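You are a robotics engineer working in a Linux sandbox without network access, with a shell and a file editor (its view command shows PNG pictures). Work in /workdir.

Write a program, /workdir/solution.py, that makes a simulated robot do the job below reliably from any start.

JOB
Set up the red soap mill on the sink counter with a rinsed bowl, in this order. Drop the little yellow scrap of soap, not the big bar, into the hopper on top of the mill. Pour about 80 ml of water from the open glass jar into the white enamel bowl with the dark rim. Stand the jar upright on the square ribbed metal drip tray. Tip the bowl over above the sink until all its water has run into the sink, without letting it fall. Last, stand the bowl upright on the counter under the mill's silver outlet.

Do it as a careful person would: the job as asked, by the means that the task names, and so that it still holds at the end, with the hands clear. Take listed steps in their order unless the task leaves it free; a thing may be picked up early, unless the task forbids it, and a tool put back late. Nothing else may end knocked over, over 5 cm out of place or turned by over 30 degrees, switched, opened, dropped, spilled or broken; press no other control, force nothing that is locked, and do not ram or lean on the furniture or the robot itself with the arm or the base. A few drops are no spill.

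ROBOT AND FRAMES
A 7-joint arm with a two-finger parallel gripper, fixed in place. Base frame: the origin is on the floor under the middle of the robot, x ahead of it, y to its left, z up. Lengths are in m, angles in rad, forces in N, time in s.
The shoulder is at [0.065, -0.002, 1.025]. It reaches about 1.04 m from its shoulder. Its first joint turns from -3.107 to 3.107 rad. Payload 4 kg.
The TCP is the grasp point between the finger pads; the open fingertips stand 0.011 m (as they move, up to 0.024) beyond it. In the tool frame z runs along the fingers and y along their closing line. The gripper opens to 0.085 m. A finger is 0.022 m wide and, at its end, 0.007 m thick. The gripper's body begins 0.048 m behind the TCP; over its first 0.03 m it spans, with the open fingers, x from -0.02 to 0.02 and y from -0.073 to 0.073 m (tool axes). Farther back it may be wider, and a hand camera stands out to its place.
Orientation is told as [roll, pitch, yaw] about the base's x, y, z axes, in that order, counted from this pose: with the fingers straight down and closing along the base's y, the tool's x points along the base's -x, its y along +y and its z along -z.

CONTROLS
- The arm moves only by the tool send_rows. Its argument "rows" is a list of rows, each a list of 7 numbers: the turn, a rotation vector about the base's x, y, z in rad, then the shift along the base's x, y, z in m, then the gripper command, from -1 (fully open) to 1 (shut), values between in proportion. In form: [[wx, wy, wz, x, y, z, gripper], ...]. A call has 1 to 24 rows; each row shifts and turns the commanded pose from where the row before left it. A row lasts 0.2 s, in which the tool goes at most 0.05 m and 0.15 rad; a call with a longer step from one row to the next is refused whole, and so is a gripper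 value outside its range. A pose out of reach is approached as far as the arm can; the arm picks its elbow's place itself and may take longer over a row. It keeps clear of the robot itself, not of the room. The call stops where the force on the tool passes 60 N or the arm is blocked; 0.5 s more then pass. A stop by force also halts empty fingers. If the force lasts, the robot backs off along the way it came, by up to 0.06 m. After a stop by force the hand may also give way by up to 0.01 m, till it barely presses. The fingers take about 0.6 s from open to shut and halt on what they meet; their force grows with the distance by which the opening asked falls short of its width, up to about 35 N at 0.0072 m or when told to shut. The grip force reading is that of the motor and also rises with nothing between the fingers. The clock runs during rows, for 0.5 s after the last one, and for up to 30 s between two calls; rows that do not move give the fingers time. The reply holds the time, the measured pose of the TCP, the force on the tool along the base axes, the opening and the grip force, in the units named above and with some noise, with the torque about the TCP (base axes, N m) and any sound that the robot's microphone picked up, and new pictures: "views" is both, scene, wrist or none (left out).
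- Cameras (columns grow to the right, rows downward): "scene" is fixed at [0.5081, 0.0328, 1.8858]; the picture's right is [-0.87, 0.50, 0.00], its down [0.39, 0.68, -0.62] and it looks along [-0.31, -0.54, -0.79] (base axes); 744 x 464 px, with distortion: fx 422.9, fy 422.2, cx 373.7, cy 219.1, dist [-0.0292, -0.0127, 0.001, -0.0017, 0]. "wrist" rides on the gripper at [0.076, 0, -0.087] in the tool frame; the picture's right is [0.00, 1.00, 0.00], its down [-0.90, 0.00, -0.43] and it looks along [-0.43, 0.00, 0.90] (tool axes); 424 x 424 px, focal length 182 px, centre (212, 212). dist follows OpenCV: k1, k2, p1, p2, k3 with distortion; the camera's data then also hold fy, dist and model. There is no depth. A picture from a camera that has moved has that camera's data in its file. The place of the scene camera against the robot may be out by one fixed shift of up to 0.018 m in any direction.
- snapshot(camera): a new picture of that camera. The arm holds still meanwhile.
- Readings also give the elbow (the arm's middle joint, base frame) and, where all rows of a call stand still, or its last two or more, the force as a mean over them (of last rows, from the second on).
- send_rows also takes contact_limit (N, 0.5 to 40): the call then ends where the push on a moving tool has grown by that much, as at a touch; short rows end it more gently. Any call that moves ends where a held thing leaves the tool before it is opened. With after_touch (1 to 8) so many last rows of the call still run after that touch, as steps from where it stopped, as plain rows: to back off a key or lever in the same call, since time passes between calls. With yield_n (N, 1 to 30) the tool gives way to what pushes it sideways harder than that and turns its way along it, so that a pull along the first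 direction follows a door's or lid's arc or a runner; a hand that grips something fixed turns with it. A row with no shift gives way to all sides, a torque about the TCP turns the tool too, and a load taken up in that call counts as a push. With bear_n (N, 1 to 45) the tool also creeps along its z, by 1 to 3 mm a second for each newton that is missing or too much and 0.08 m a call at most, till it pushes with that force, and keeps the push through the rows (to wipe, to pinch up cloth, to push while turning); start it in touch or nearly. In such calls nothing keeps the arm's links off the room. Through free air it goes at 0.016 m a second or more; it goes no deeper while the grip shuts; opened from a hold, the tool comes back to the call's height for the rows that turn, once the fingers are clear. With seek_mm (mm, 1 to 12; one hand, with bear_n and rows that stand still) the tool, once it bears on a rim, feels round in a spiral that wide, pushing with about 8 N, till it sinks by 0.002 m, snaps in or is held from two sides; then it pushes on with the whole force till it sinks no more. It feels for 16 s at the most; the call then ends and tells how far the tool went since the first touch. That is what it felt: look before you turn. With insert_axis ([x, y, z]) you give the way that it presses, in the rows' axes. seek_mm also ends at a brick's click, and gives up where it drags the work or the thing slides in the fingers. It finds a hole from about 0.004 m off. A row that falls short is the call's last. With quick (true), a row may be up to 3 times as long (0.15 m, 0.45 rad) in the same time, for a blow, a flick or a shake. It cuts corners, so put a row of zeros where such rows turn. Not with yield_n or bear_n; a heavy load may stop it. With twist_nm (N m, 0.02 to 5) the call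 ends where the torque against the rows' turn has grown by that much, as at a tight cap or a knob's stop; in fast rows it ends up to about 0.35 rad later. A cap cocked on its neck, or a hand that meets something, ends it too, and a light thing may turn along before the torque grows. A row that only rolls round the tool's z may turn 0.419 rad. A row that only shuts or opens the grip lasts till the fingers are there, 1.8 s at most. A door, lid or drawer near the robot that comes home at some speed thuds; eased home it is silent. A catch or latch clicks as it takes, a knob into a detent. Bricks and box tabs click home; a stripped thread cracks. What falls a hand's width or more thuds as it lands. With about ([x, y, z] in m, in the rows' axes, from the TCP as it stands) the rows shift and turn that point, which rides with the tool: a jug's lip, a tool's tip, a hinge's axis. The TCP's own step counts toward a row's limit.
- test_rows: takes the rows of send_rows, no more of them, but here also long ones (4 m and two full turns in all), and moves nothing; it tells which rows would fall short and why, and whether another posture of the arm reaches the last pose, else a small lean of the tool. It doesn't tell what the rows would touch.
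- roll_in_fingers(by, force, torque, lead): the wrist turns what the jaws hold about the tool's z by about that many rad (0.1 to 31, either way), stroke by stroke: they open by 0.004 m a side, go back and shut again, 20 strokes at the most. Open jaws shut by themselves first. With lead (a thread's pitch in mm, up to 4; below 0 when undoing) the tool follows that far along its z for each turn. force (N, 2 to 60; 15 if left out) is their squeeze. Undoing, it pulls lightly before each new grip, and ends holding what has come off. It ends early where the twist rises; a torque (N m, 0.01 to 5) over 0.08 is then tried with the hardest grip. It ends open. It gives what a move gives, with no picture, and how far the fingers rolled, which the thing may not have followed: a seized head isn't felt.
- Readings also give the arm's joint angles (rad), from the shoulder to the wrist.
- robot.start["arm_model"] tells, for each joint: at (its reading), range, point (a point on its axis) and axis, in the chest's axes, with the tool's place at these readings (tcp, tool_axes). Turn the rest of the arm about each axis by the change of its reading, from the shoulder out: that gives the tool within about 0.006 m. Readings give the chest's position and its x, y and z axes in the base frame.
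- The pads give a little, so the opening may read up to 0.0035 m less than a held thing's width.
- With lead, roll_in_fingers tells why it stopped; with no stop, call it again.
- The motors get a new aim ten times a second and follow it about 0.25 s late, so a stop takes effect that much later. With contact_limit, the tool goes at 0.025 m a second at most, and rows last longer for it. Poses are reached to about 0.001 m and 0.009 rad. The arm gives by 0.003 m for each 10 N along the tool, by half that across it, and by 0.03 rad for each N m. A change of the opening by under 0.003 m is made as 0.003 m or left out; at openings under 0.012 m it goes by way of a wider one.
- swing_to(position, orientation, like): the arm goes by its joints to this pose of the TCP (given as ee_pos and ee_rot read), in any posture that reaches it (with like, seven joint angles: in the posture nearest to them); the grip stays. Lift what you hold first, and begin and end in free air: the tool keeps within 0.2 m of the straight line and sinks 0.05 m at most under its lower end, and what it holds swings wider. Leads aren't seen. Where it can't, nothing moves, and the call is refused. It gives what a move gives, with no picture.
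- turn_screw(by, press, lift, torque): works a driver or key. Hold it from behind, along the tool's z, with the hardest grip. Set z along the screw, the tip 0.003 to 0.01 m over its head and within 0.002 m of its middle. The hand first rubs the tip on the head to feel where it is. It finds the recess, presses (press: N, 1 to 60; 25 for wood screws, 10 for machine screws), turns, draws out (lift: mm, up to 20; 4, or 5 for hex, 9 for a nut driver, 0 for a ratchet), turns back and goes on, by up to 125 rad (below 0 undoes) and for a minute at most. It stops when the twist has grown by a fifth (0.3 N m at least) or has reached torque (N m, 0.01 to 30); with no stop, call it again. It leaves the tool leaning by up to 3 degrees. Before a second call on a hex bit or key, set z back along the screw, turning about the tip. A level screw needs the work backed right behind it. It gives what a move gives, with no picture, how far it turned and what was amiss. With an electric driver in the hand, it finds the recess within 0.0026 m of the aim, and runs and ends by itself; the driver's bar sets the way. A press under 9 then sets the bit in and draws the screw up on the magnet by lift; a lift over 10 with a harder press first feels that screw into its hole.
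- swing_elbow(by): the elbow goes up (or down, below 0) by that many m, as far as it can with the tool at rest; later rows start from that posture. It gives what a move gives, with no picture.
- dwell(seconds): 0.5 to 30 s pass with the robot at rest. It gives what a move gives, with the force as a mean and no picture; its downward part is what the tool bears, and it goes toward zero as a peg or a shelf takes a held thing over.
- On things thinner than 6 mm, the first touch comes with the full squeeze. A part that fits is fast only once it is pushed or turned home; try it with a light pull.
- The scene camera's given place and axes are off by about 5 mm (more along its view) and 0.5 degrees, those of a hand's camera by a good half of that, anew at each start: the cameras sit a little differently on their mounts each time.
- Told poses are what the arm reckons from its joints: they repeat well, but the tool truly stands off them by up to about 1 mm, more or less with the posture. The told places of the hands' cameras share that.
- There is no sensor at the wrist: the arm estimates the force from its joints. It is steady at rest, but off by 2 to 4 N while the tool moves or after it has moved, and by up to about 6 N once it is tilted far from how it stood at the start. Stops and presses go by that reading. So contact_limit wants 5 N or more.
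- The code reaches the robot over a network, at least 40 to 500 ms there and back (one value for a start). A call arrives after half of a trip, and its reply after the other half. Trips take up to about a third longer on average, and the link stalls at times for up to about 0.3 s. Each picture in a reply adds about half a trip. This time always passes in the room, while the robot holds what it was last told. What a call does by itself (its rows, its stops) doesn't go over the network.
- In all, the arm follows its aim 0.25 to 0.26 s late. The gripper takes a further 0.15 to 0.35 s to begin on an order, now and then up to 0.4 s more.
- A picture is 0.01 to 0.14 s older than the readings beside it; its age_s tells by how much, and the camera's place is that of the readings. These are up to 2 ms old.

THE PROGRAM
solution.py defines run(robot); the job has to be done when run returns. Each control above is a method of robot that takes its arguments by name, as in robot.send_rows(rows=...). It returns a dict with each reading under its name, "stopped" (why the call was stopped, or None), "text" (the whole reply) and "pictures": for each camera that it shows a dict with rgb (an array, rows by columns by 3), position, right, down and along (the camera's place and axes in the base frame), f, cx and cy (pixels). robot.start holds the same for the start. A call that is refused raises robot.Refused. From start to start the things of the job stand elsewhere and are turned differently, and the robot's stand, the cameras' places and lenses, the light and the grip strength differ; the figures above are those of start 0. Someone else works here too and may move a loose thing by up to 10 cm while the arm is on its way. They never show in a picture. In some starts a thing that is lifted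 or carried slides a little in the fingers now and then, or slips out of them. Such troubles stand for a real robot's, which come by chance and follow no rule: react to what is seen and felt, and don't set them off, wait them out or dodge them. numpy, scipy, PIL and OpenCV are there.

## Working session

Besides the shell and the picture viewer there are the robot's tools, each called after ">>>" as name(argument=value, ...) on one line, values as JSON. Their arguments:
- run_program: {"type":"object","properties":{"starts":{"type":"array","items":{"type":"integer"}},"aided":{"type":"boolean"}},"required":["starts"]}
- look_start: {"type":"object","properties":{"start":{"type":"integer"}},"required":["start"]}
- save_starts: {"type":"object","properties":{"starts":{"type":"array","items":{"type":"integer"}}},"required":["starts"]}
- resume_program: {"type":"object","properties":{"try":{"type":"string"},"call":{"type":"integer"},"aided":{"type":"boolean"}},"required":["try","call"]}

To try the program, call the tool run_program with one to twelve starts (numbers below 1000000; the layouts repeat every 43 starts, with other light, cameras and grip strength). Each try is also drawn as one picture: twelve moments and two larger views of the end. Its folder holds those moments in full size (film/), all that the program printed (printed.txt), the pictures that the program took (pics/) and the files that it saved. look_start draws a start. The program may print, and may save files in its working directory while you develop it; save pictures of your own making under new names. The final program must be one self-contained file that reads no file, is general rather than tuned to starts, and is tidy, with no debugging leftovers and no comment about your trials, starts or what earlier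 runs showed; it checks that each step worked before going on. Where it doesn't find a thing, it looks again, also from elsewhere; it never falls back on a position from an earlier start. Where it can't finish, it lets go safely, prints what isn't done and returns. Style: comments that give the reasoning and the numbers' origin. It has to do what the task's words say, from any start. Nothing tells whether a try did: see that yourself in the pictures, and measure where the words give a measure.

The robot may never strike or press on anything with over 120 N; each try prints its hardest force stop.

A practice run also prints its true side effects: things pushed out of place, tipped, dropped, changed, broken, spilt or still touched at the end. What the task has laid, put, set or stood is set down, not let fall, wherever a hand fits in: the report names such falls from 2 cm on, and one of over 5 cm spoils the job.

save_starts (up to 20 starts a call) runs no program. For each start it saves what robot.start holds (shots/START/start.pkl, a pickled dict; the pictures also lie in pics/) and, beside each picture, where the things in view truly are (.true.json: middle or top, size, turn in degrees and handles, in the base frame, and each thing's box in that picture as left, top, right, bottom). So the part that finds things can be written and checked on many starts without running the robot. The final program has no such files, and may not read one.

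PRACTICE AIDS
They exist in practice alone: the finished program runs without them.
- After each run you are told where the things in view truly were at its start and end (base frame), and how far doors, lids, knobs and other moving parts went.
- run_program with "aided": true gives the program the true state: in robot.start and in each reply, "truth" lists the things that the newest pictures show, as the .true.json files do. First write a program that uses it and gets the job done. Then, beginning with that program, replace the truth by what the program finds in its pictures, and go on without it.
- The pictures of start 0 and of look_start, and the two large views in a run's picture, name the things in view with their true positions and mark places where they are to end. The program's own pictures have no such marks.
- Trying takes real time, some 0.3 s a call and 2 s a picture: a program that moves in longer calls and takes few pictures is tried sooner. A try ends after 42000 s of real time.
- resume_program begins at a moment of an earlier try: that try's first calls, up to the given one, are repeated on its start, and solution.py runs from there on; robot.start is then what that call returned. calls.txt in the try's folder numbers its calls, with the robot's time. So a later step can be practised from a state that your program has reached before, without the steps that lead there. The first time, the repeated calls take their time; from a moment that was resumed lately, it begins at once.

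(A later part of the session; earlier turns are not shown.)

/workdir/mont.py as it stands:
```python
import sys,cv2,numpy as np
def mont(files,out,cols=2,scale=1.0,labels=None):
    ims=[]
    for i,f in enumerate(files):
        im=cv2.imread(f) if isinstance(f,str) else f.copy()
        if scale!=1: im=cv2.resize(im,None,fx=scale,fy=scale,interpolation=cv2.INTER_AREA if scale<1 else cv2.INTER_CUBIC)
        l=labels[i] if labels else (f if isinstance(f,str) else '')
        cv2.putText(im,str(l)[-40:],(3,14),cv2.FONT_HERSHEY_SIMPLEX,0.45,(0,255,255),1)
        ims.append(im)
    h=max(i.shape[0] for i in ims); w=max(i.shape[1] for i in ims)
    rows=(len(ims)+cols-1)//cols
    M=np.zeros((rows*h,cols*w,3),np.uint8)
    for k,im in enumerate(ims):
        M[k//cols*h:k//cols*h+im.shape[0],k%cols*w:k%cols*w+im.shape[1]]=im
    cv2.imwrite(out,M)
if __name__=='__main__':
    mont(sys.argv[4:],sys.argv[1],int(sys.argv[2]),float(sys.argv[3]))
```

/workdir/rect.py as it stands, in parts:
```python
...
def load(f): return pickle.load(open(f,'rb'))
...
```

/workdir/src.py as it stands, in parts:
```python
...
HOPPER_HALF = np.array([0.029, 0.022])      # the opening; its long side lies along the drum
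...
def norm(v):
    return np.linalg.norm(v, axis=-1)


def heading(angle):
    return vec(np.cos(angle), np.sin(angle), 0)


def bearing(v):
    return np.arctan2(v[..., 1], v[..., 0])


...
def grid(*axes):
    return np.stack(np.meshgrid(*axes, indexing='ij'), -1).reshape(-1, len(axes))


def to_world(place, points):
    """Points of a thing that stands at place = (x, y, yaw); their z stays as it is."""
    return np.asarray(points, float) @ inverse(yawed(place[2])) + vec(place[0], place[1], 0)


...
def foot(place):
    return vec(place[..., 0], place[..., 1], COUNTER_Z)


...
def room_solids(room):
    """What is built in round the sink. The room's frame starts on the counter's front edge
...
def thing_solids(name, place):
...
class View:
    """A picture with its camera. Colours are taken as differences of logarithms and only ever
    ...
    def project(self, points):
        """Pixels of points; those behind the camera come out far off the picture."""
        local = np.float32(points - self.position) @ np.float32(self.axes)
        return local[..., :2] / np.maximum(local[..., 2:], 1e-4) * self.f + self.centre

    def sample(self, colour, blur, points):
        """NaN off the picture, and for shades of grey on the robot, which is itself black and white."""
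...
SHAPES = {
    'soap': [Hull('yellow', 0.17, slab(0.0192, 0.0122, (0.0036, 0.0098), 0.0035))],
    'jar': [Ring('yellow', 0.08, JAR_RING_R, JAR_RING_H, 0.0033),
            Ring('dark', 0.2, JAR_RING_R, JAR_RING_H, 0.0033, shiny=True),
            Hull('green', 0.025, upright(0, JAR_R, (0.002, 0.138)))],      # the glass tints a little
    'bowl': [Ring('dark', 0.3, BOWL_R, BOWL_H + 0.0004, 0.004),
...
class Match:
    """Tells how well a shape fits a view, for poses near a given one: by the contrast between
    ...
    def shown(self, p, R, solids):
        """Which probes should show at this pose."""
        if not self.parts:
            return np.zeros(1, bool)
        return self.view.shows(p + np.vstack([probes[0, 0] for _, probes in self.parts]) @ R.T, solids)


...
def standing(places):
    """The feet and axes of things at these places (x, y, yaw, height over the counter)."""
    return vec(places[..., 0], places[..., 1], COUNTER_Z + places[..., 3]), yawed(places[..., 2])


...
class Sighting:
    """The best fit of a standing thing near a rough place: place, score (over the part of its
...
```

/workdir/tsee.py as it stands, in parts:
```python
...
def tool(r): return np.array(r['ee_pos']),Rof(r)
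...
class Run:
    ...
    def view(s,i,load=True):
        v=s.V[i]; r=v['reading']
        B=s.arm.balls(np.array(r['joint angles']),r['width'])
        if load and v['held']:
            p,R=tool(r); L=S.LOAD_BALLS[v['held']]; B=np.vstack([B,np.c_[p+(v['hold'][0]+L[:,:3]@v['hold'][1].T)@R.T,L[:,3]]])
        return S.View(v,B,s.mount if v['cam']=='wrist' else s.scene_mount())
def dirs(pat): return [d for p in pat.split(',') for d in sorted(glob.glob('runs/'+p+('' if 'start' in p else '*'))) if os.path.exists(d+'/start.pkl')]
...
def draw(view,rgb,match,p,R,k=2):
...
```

View /workdir/v/a.png

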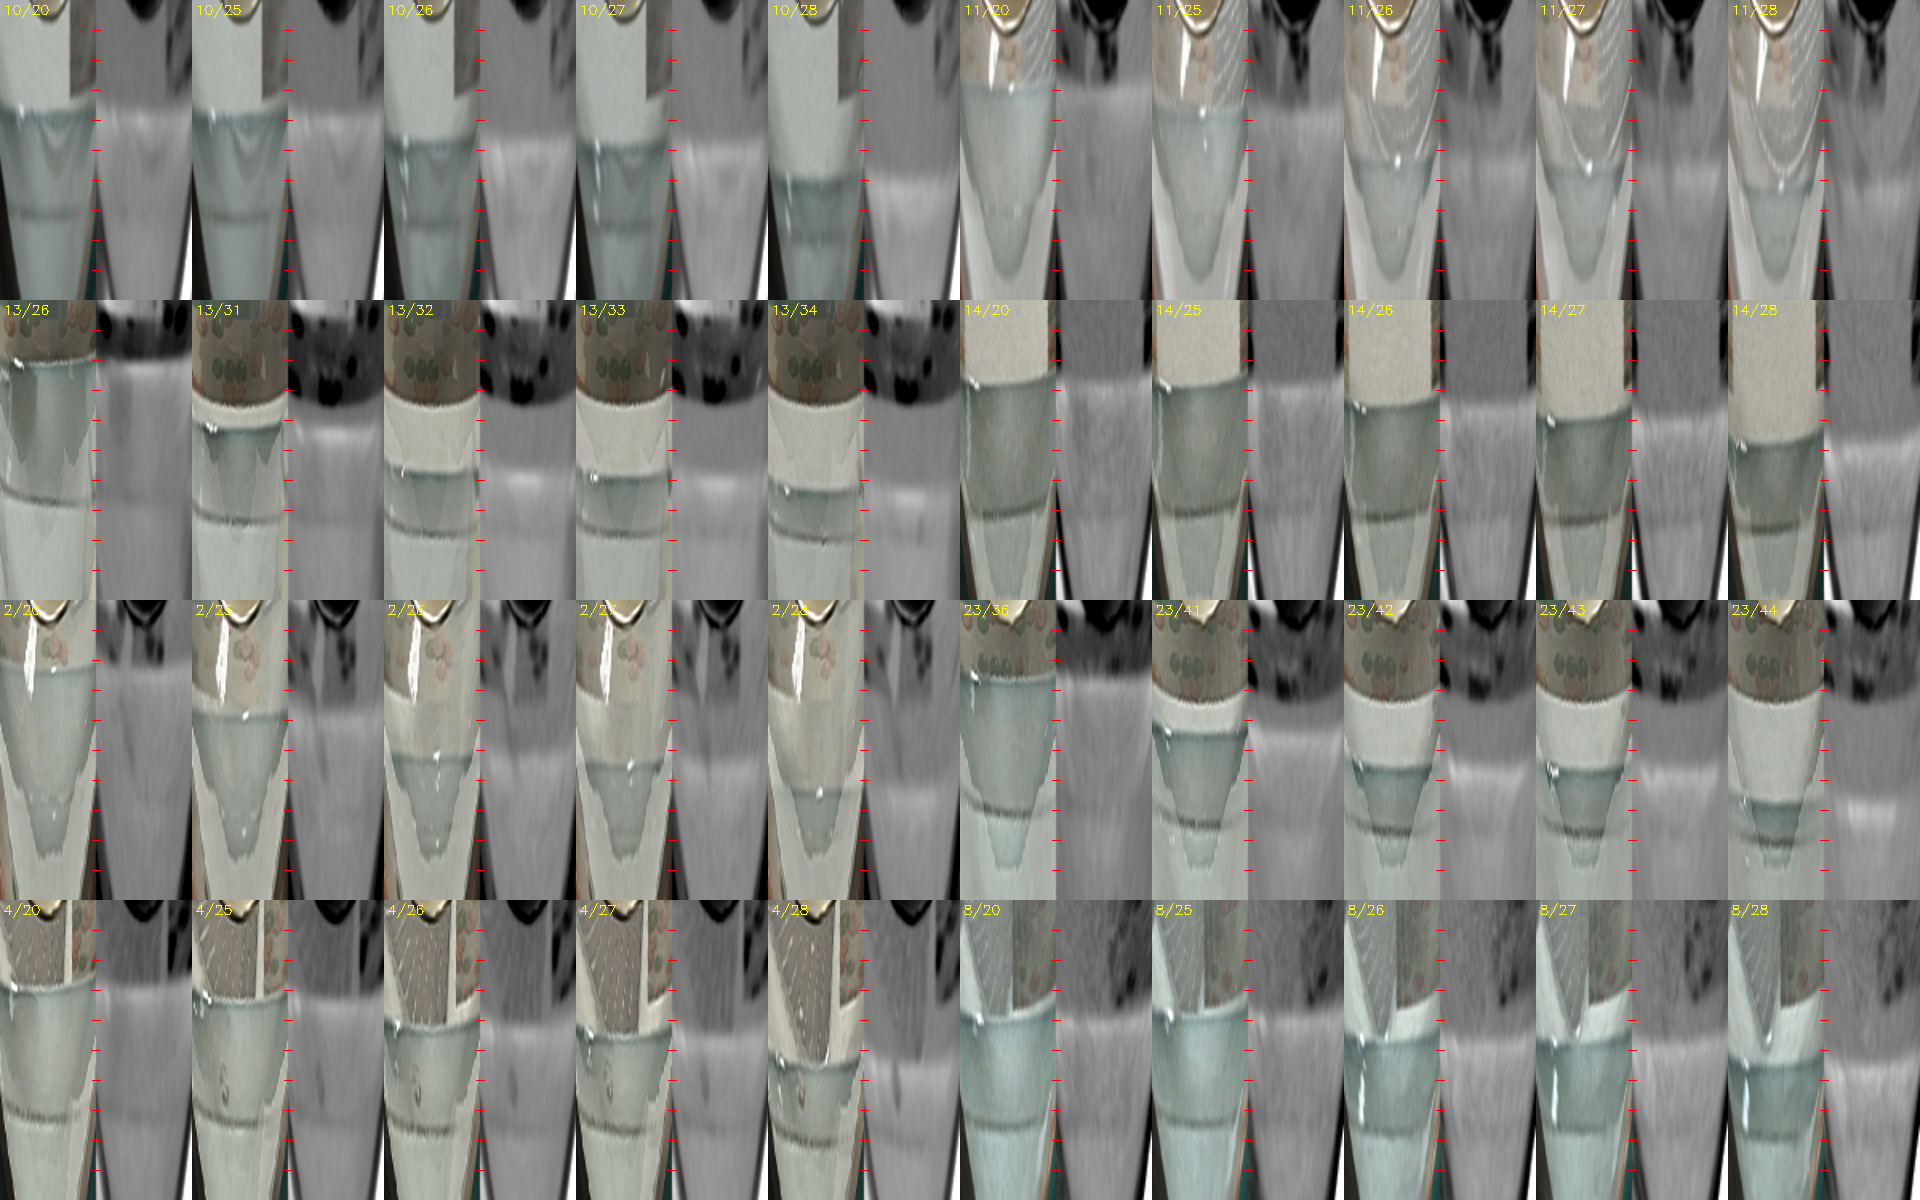

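```bash
cd /workdir && export OMP_NUM_THREADS=1 OPENBLAS_NUM_THREADS=1 && cat > twat2.py <<'E'
from tsee import *
import sys
from scipy.signal import find_peaks
O=pickle.load(open('wat.pkl','rb'))
def prof(w,P,A):
    levels=np.arange(0.01,0.1,0.00025)
    pts=P+levels[:,None,None]*A[:,2]+0.027*S.heading(S.bearing(P-w.position)+np.linspace(-0.7,0.7,29))
    b=w.sample('blue',0.7,pts); k=20
    step=np.median(b[:-k]-b[k:],1); return levels[k//2:-k//2],cv2.GaussianBlur(step[:,None],(0,0),3).ravel()
for o in O:
    print(o[0]['d'][5:],'pitch %.0f'%np.degrees(np.arctan2(o[0]['hold0'][0][2],-o[0]['hold0'][0][0])),[l.strip()[:45] for l in open(o[0]['d']+'/printed.txt') if 'tilts' in l])
    for x in o:
        w=S.View(x['pic'],[],x['mount']); p,R=tool(x['reading']); hp,hR=o[0]['hold']; P,A=p+R@hp,R@hR
        h,s=prof(w,P,A); I,_=find_peaks(s,height=0.012,prominence=0.012)
        print('    ',' '.join('%.1f:%.3f'%(h[i]*1000,s[i]) for i in I))
E
python3 twat2.py
```

```text
009_start0 pitch 18 []
     25.5:0.016 74.0:0.069
     73.3:0.066
     24.5:0.015 74.3:0.069
     24.3:0.015 74.0:0.070
     25.0:0.013 74.0:0.068
010_start1 pitch 26 []
     30.5:0.018 45.3:0.073 80.3:0.125 93.0:0.014
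     31.8:0.019 46.0:0.062 81.0:0.104 93.8:0.016
     30.0:0.017 46.0:0.084
     27.5:0.016 46.0:0.084
     26.5:0.015 46.8:0.093 93.0:0.025
     22.5:0.016 46.3:0.116 93.3:0.023
010_start12 pitch 18 []
     28.0:0.014 70.8:0.099
     28.0:0.014 70.5:0.099
     28.3:0.014 69.5:0.112
     26.8:0.013 65.5:0.190
     56.8:0.063 65.5:0.131
     21.8:0.013 49.0:0.064 66.0:0.136
010_start3 pitch 26 []
     20.8:0.110 30.0:0.067 68.8:0.013
     22.0:0.100 30.8:0.056
     23.0:0.101 32.5:0.060
     23.3:0.090 32.0:0.062 70.0:0.013
     22.3:0.088 31.3:0.073 70.8:0.017 92.3:0.026
     23.0:0.090 32.0:0.063 70.5:0.014 92.5:0.016
010_start38 pitch 26 []
     43.0:0.102
     44.3:0.102
     44.5:0.108
     43.0:0.102 50.8:0.091
     43.3:0.130
     43.8:0.129
011_start10 pitch 18 ['tilts [81.7999 84.8114 84.8114 87.5601] grip ']
     63.0:0.053 95.0:0.098
     61.8:0.057 94.0:0.097
     53.3:0.054 94.5:0.096
     52.0:0.055 94.3:0.096
     40.3:0.054 93.5:0.100
011_start11 pitch 18 ['tilts [81.9977 85.689  85.689  87.4003] grip ']
     71.5:0.073 95.0:0.127
     64.0:0.060 94.8:0.128
     48.0:0.031 65.8:0.031 94.8:0.131
     45.3:0.031 65.5:0.032 94.8:0.137
     39.0:0.035 64.8:0.033 94.8:0.132
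011_start13 pitch 10 ['tilts [83.9525 86.4885 86.4885 87.7493] grip ']
     30.8:0.022 79.5:0.202
     24.0:0.021 57.8:0.096 64.5:0.137
     19.8:0.018 43.0:0.079 65.0:0.143 79.3:0.015
     19.5:0.019 41.5:0.076 65.3:0.148
     18.5:0.017 37.3:0.071 65.5:0.149 79.8:0.015
011_start14 pitch 18 ['tilts [79.9755 82.1607 82.1607 84.5563] grip ']
     26.5:0.023 73.0:0.062
     27.5:0.025 72.5:0.068
     26.0:0.025 65.5:0.069
     24.3:0.025 61.0:0.068
     22.0:0.029 53.0:0.066
011_start2 pitch 18 ['tilts [82.9412 85.8116 85.8116 88.5909] grip ']
     77.8:0.087 91.3:0.051
     63.3:0.069 90.3:0.052
     48.5:0.050 65.8:0.028
     46.3:0.050 65.5:0.028 80.0:0.012
     37.5:0.048 66.3:0.028 91.0:0.052
011_start23 pitch 18 ['tilts [84.0418 86.1942 86.1942 89.0067] grip ']
     26.8:0.016 74.5:0.128 91.0:0.073
     22.8:0.018 56.3:0.068 66.0:0.086 91.0:0.076
     21.3:0.013 45.0:0.068 66.5:0.087 81.8:0.020 91.5:0.072
     44.3:0.064 66.5:0.089 91.0:0.065
     33.3:0.072 67.0:0.091 91.5:0.071
011_start4 pitch 18 ['tilts [80.7066 83.1079 83.1079 85.7488] grip ']
     25.0:0.023 71.5:0.101 94.0:0.088
     23.3:0.021 67.3:0.099 93.3:0.085
     20.8:0.025 58.5:0.084 93.0:0.088
     21.3:0.023 55.5:0.085 94.0:0.082
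     16.5:0.023 46.3:0.063 92.8:0.086
011_start6 pitch 10 ['tilts [82.1726 85.0183 85.0183 87.975 ] grip ']
     69.8:0.219
     64.5:0.193
     50.3:0.089 65.8:0.120
     46.3:0.083 64.5:0.120
     65.5:0.119
011_start7 pitch 26 ['tilts [79.2446 81.8584 81.8584 82.8606] grip ']
     70.0:0.086
     71.3:0.081
     71.8:0.085
     71.0:0.081
     60.5:0.048 72.5:0.053
011_start8 pitch 18 ['tilts [79.8856 83.5919 83.5919 85.3075] grip ']
     22.5:0.020 61.5:0.080
     22.8:0.017 62.5:0.085
     19.3:0.015 54.0:0.063
     53.3:0.067 66.3:0.019
     17.5:0.015 45.8:0.077 64.0:0.013
```

```bash
cd /workdir && export OMP_NUM_THREADS=1 OPENBLAS_NUM_THREADS=1 && cat > tmp.py <<'E'
from tsee import *
ims=[];L=[]
for d in dirs('009,010,011'):
    V=[pickle.load(open(f,'rb')) for f in sorted(glob.glob(d+'/v*.pkl'))]
    for i,v in enumerate(V):
        if 'hopper' in v['who']:
            w=S.View(v,[]); c=np.int32(w.project(S.foot(v['places']['mill'])+0.21*S.UP)); 
            M=np.array([[2,0,160-2*c[0]],[0,2,160-2*c[1]]],float)
            ims.append(cv2.warpAffine(np.ascontiguousarray(v['rgb'][...,::-1]),M,(320,320),flags=cv2.INTER_CUBIC)); L.append('%s/%d p%.0f'%(d[14:],i,np.degrees(np.arcsin(-tool(v['reading'])[1][2,2]))))
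mont(ims,'v/a.png',5,1,L)
E
python3 tmp.py
```

```text
(no output)
```

View /workdir/v/a.png

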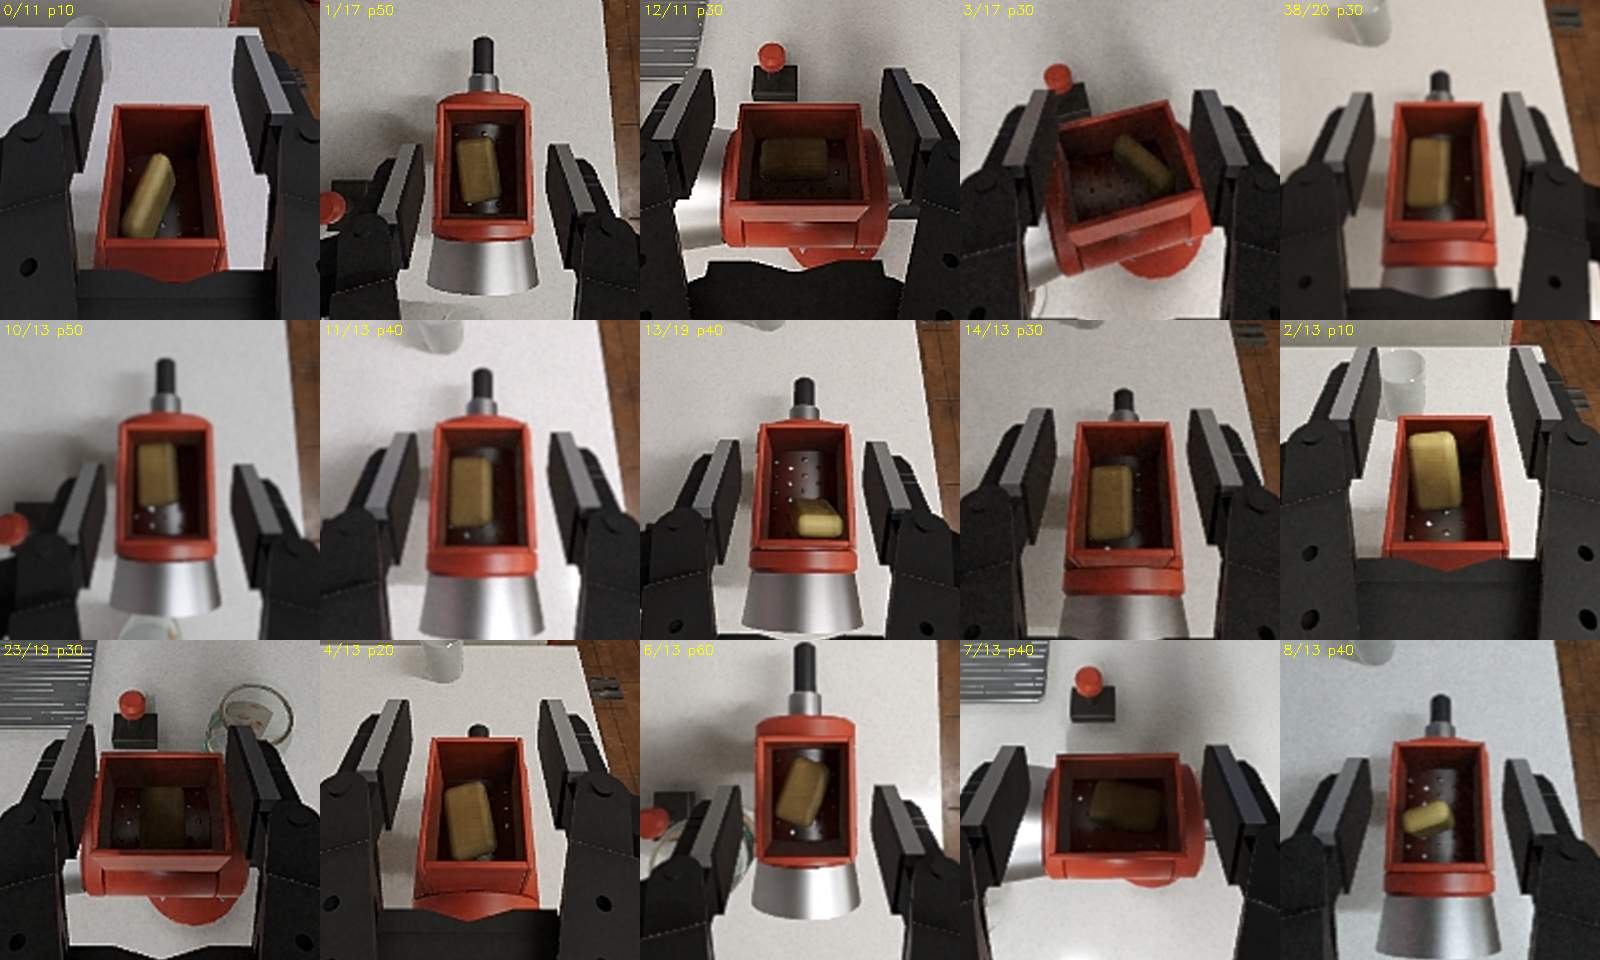

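```bash
cd /workdir && export OMP_NUM_THREADS=1 OPENBLAS_NUM_THREADS=1 && cat > tmp.py <<'E'
from tsee import *
for d in dirs('009,010,011'):
    R=Run(d); o=d[5:]
    for i,v in enumerate(R.V):
        if 'hopper' in v['who'] or i in(0,2):
            if v['cam']!='wrist': continue
            w=R.view(i); m=R.base['mill']
            pts=S.to_world(m,S.grid(np.linspace(-1,1,21)*(S.HOPPER_HALF[0]-0.002),np.linspace(-1,1,15)*(S.HOPPER_HALF[1]-0.002),[S.HOPPER_Z]))
            y=w.sample('yellow',1,pts)
            if np.isfinite(y).all(): o+=' | %s %s'%('IN' if i>2 else 'empty',np.percentile(y,[50,90,95,100]).round(2))
    print(o)
E
python3 tmp.py
```

```text
009_start0 | empty [-0.7  -0.55 -0.5  -0.32] | empty [-0.57 -0.23 -0.19 -0.13] | IN [-0.52  0.2   0.23  0.28]
010_start1 | empty [-0.62 -0.39 -0.34 -0.25] | empty [-0.54 -0.18 -0.14 -0.06] | IN [-0.34  0.21  0.23  0.27]
010_start12 | empty [-0.56 -0.2  -0.14 -0.08] | IN [-0.31  0.11  0.13  0.18]
010_start3 | empty [-0.53 -0.18 -0.13 -0.08] | IN [-0.28  0.13  0.17  0.23]
010_start38 | empty [-0.53 -0.18 -0.13 -0.05] | IN [-0.31  0.21  0.22  0.26]
011_start10 | empty [-0.62 -0.36 -0.28 -0.12] | empty [-0.54 -0.16 -0.12 -0.07] | IN [-0.28  0.21  0.23  0.26]
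011_start11 | empty [-0.5  -0.21 -0.18 -0.11] | IN [-0.28  0.18  0.19  0.21]
011_start13 | empty [-0.53 -0.19 -0.15 -0.06] | IN [-0.44  0.2   0.27  0.32]
011_start14 | empty [-0.53 -0.15 -0.12 -0.05] | IN [-0.29  0.21  0.23  0.27]
011_start2 | empty [-0.56 -0.15 -0.11 -0.05] | IN [-0.23  0.31  0.33  0.37]
011_start23 | empty [-0.44 -0.01 -0.    0.02] | empty [-0.35 -0.03 -0.02 -0.  ] | IN [-0.27  0.12  0.14  0.21]
011_start4 | empty [-0.63 -0.45 -0.39 -0.28] | empty [-0.58 -0.18 -0.14 -0.09] | IN [-0.38  0.22  0.24  0.26]
011_start6 | empty [-0.61 -0.16 -0.12 -0.05] | IN [-0.27  0.2   0.22  0.23]
011_start7 | empty [-0.64 -0.41 -0.33 -0.17] | empty [-0.52 -0.16 -0.12 -0.08] | IN [-0.31  0.11  0.13  0.14]
011_start8 | empty [-0.59 -0.39 -0.34 -0.18] | empty [-0.5  -0.14 -0.11 -0.05] | IN [-0.32  0.22  0.32  0.36]
```

```bash
cd /workdir && export OMP_NUM_THREADS=1 OPENBLAS_NUM_THREADS=1 && cat > tmp.py <<'E'
from tsee import *
ims=[];L=[]
for d in dirs('011'):
    R=Run(d); o=d[5:]
    for i,v in enumerate(R.V):
        if v['held']=='jar' and v['who'].startswith(('pour>carry>look','pour>_pour_out>look')):
            w=R.view(i); P=v['places']; p,A=S.standing(np.r_[P['bowl'],0])
            solids=[s for k,pl in P.items() if k not in('bowl',) for s in (S.room_solids(pl) if k=='room' else S.thing_solids(k,pl)) if s.name not in('counter','drawers','tray')]
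            m=S.Match(w,S.SHAPES['bowl'],p,A,2); sh=m.shown(p,A,solids); s=S.Sighting(w,'bowl',P['bowl'],solids)
            o+=' | %s %.2f s%.2f e%.0f d%.0f'%(v['cam'][0],sh.mean(),s.score,s.error*1000,1000*S.norm(s.place[:2]-P['bowl'][:2]))
            if v['cam']=='wrist' and len(ims)<10: ims.append(draw(w,np.where(w.robot[...,None]>0,v['rgb']*0.7+[50,0,0],v['rgb']).astype(np.uint8),m,p,A,1)); L.append('%s/%d'%(d[14:],i))
    print(o)
mont(ims,'v/a.png',5,0.9,L)
E
python3 tmp.py
```

```text
011_start10 | w 0.48 s0.35 e3 d2 | s 1.00 s0.70 e4 d1 | w 0.40 s0.59 e3 d2 | s 1.00 s0.68 e4 d1
011_start11 | w 0.50 s0.53 e3 d1 | s 0.48 s0.72 e3 d0 | w 0.44 s0.62 e3 d1 | s 0.04 s0.06 e6 d1
011_start13 | w 0.33 s0.34 e4 d1 | s 1.00 s0.85 e3 d1 | w 0.48 s0.79 e4 d1 | s 1.00 s0.83 e3 d1
011_start14 | w 0.48 s0.42 e3 d0 | s 0.15 s0.06 e8 d2 | w 0.40 s0.65 e3 d1 | s 0.21 s0.11 e6 d2
011_start2 | w 0.40 s0.46 e4 d1 | s 1.00 s0.50 e2 d0 | w 0.46 s0.62 e3 d1 | s 0.62 s0.48 e2 d1
011_start23 | w 0.46 s0.47 e3 d1 | s 0.00 s0.00 e26 d3 | w 0.44 s0.65 e4 d3 | s 0.06 s0.02 e4 d4
011_start4 | w 0.50 s0.70 e3 d1 | s 0.00 s0.00 e26 d3 | w 0.42 s0.69 e4 d1 | s 0.21 s0.09 e8 d1
011_start6 | w 0.25 s0.27 e4 d0 | s 1.00 s0.59 e2 d0 | w 0.46 s0.74 e4 d1 | s 0.79 s0.55 e2 d1
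011_start7 | w 0.46 s0.48 e2 d1 | s 1.00 s0.43 e4 d0 | w 0.29 s0.51 e4 d2 | s 1.00 s0.40 e4 d0
011_start8 | w 0.52 s0.65 e3 d1 | s 0.12 s0.12 e8 d2 | w 0.42 s0.67 e4 d2 | s 0.00 s0.00 e26 d3
```

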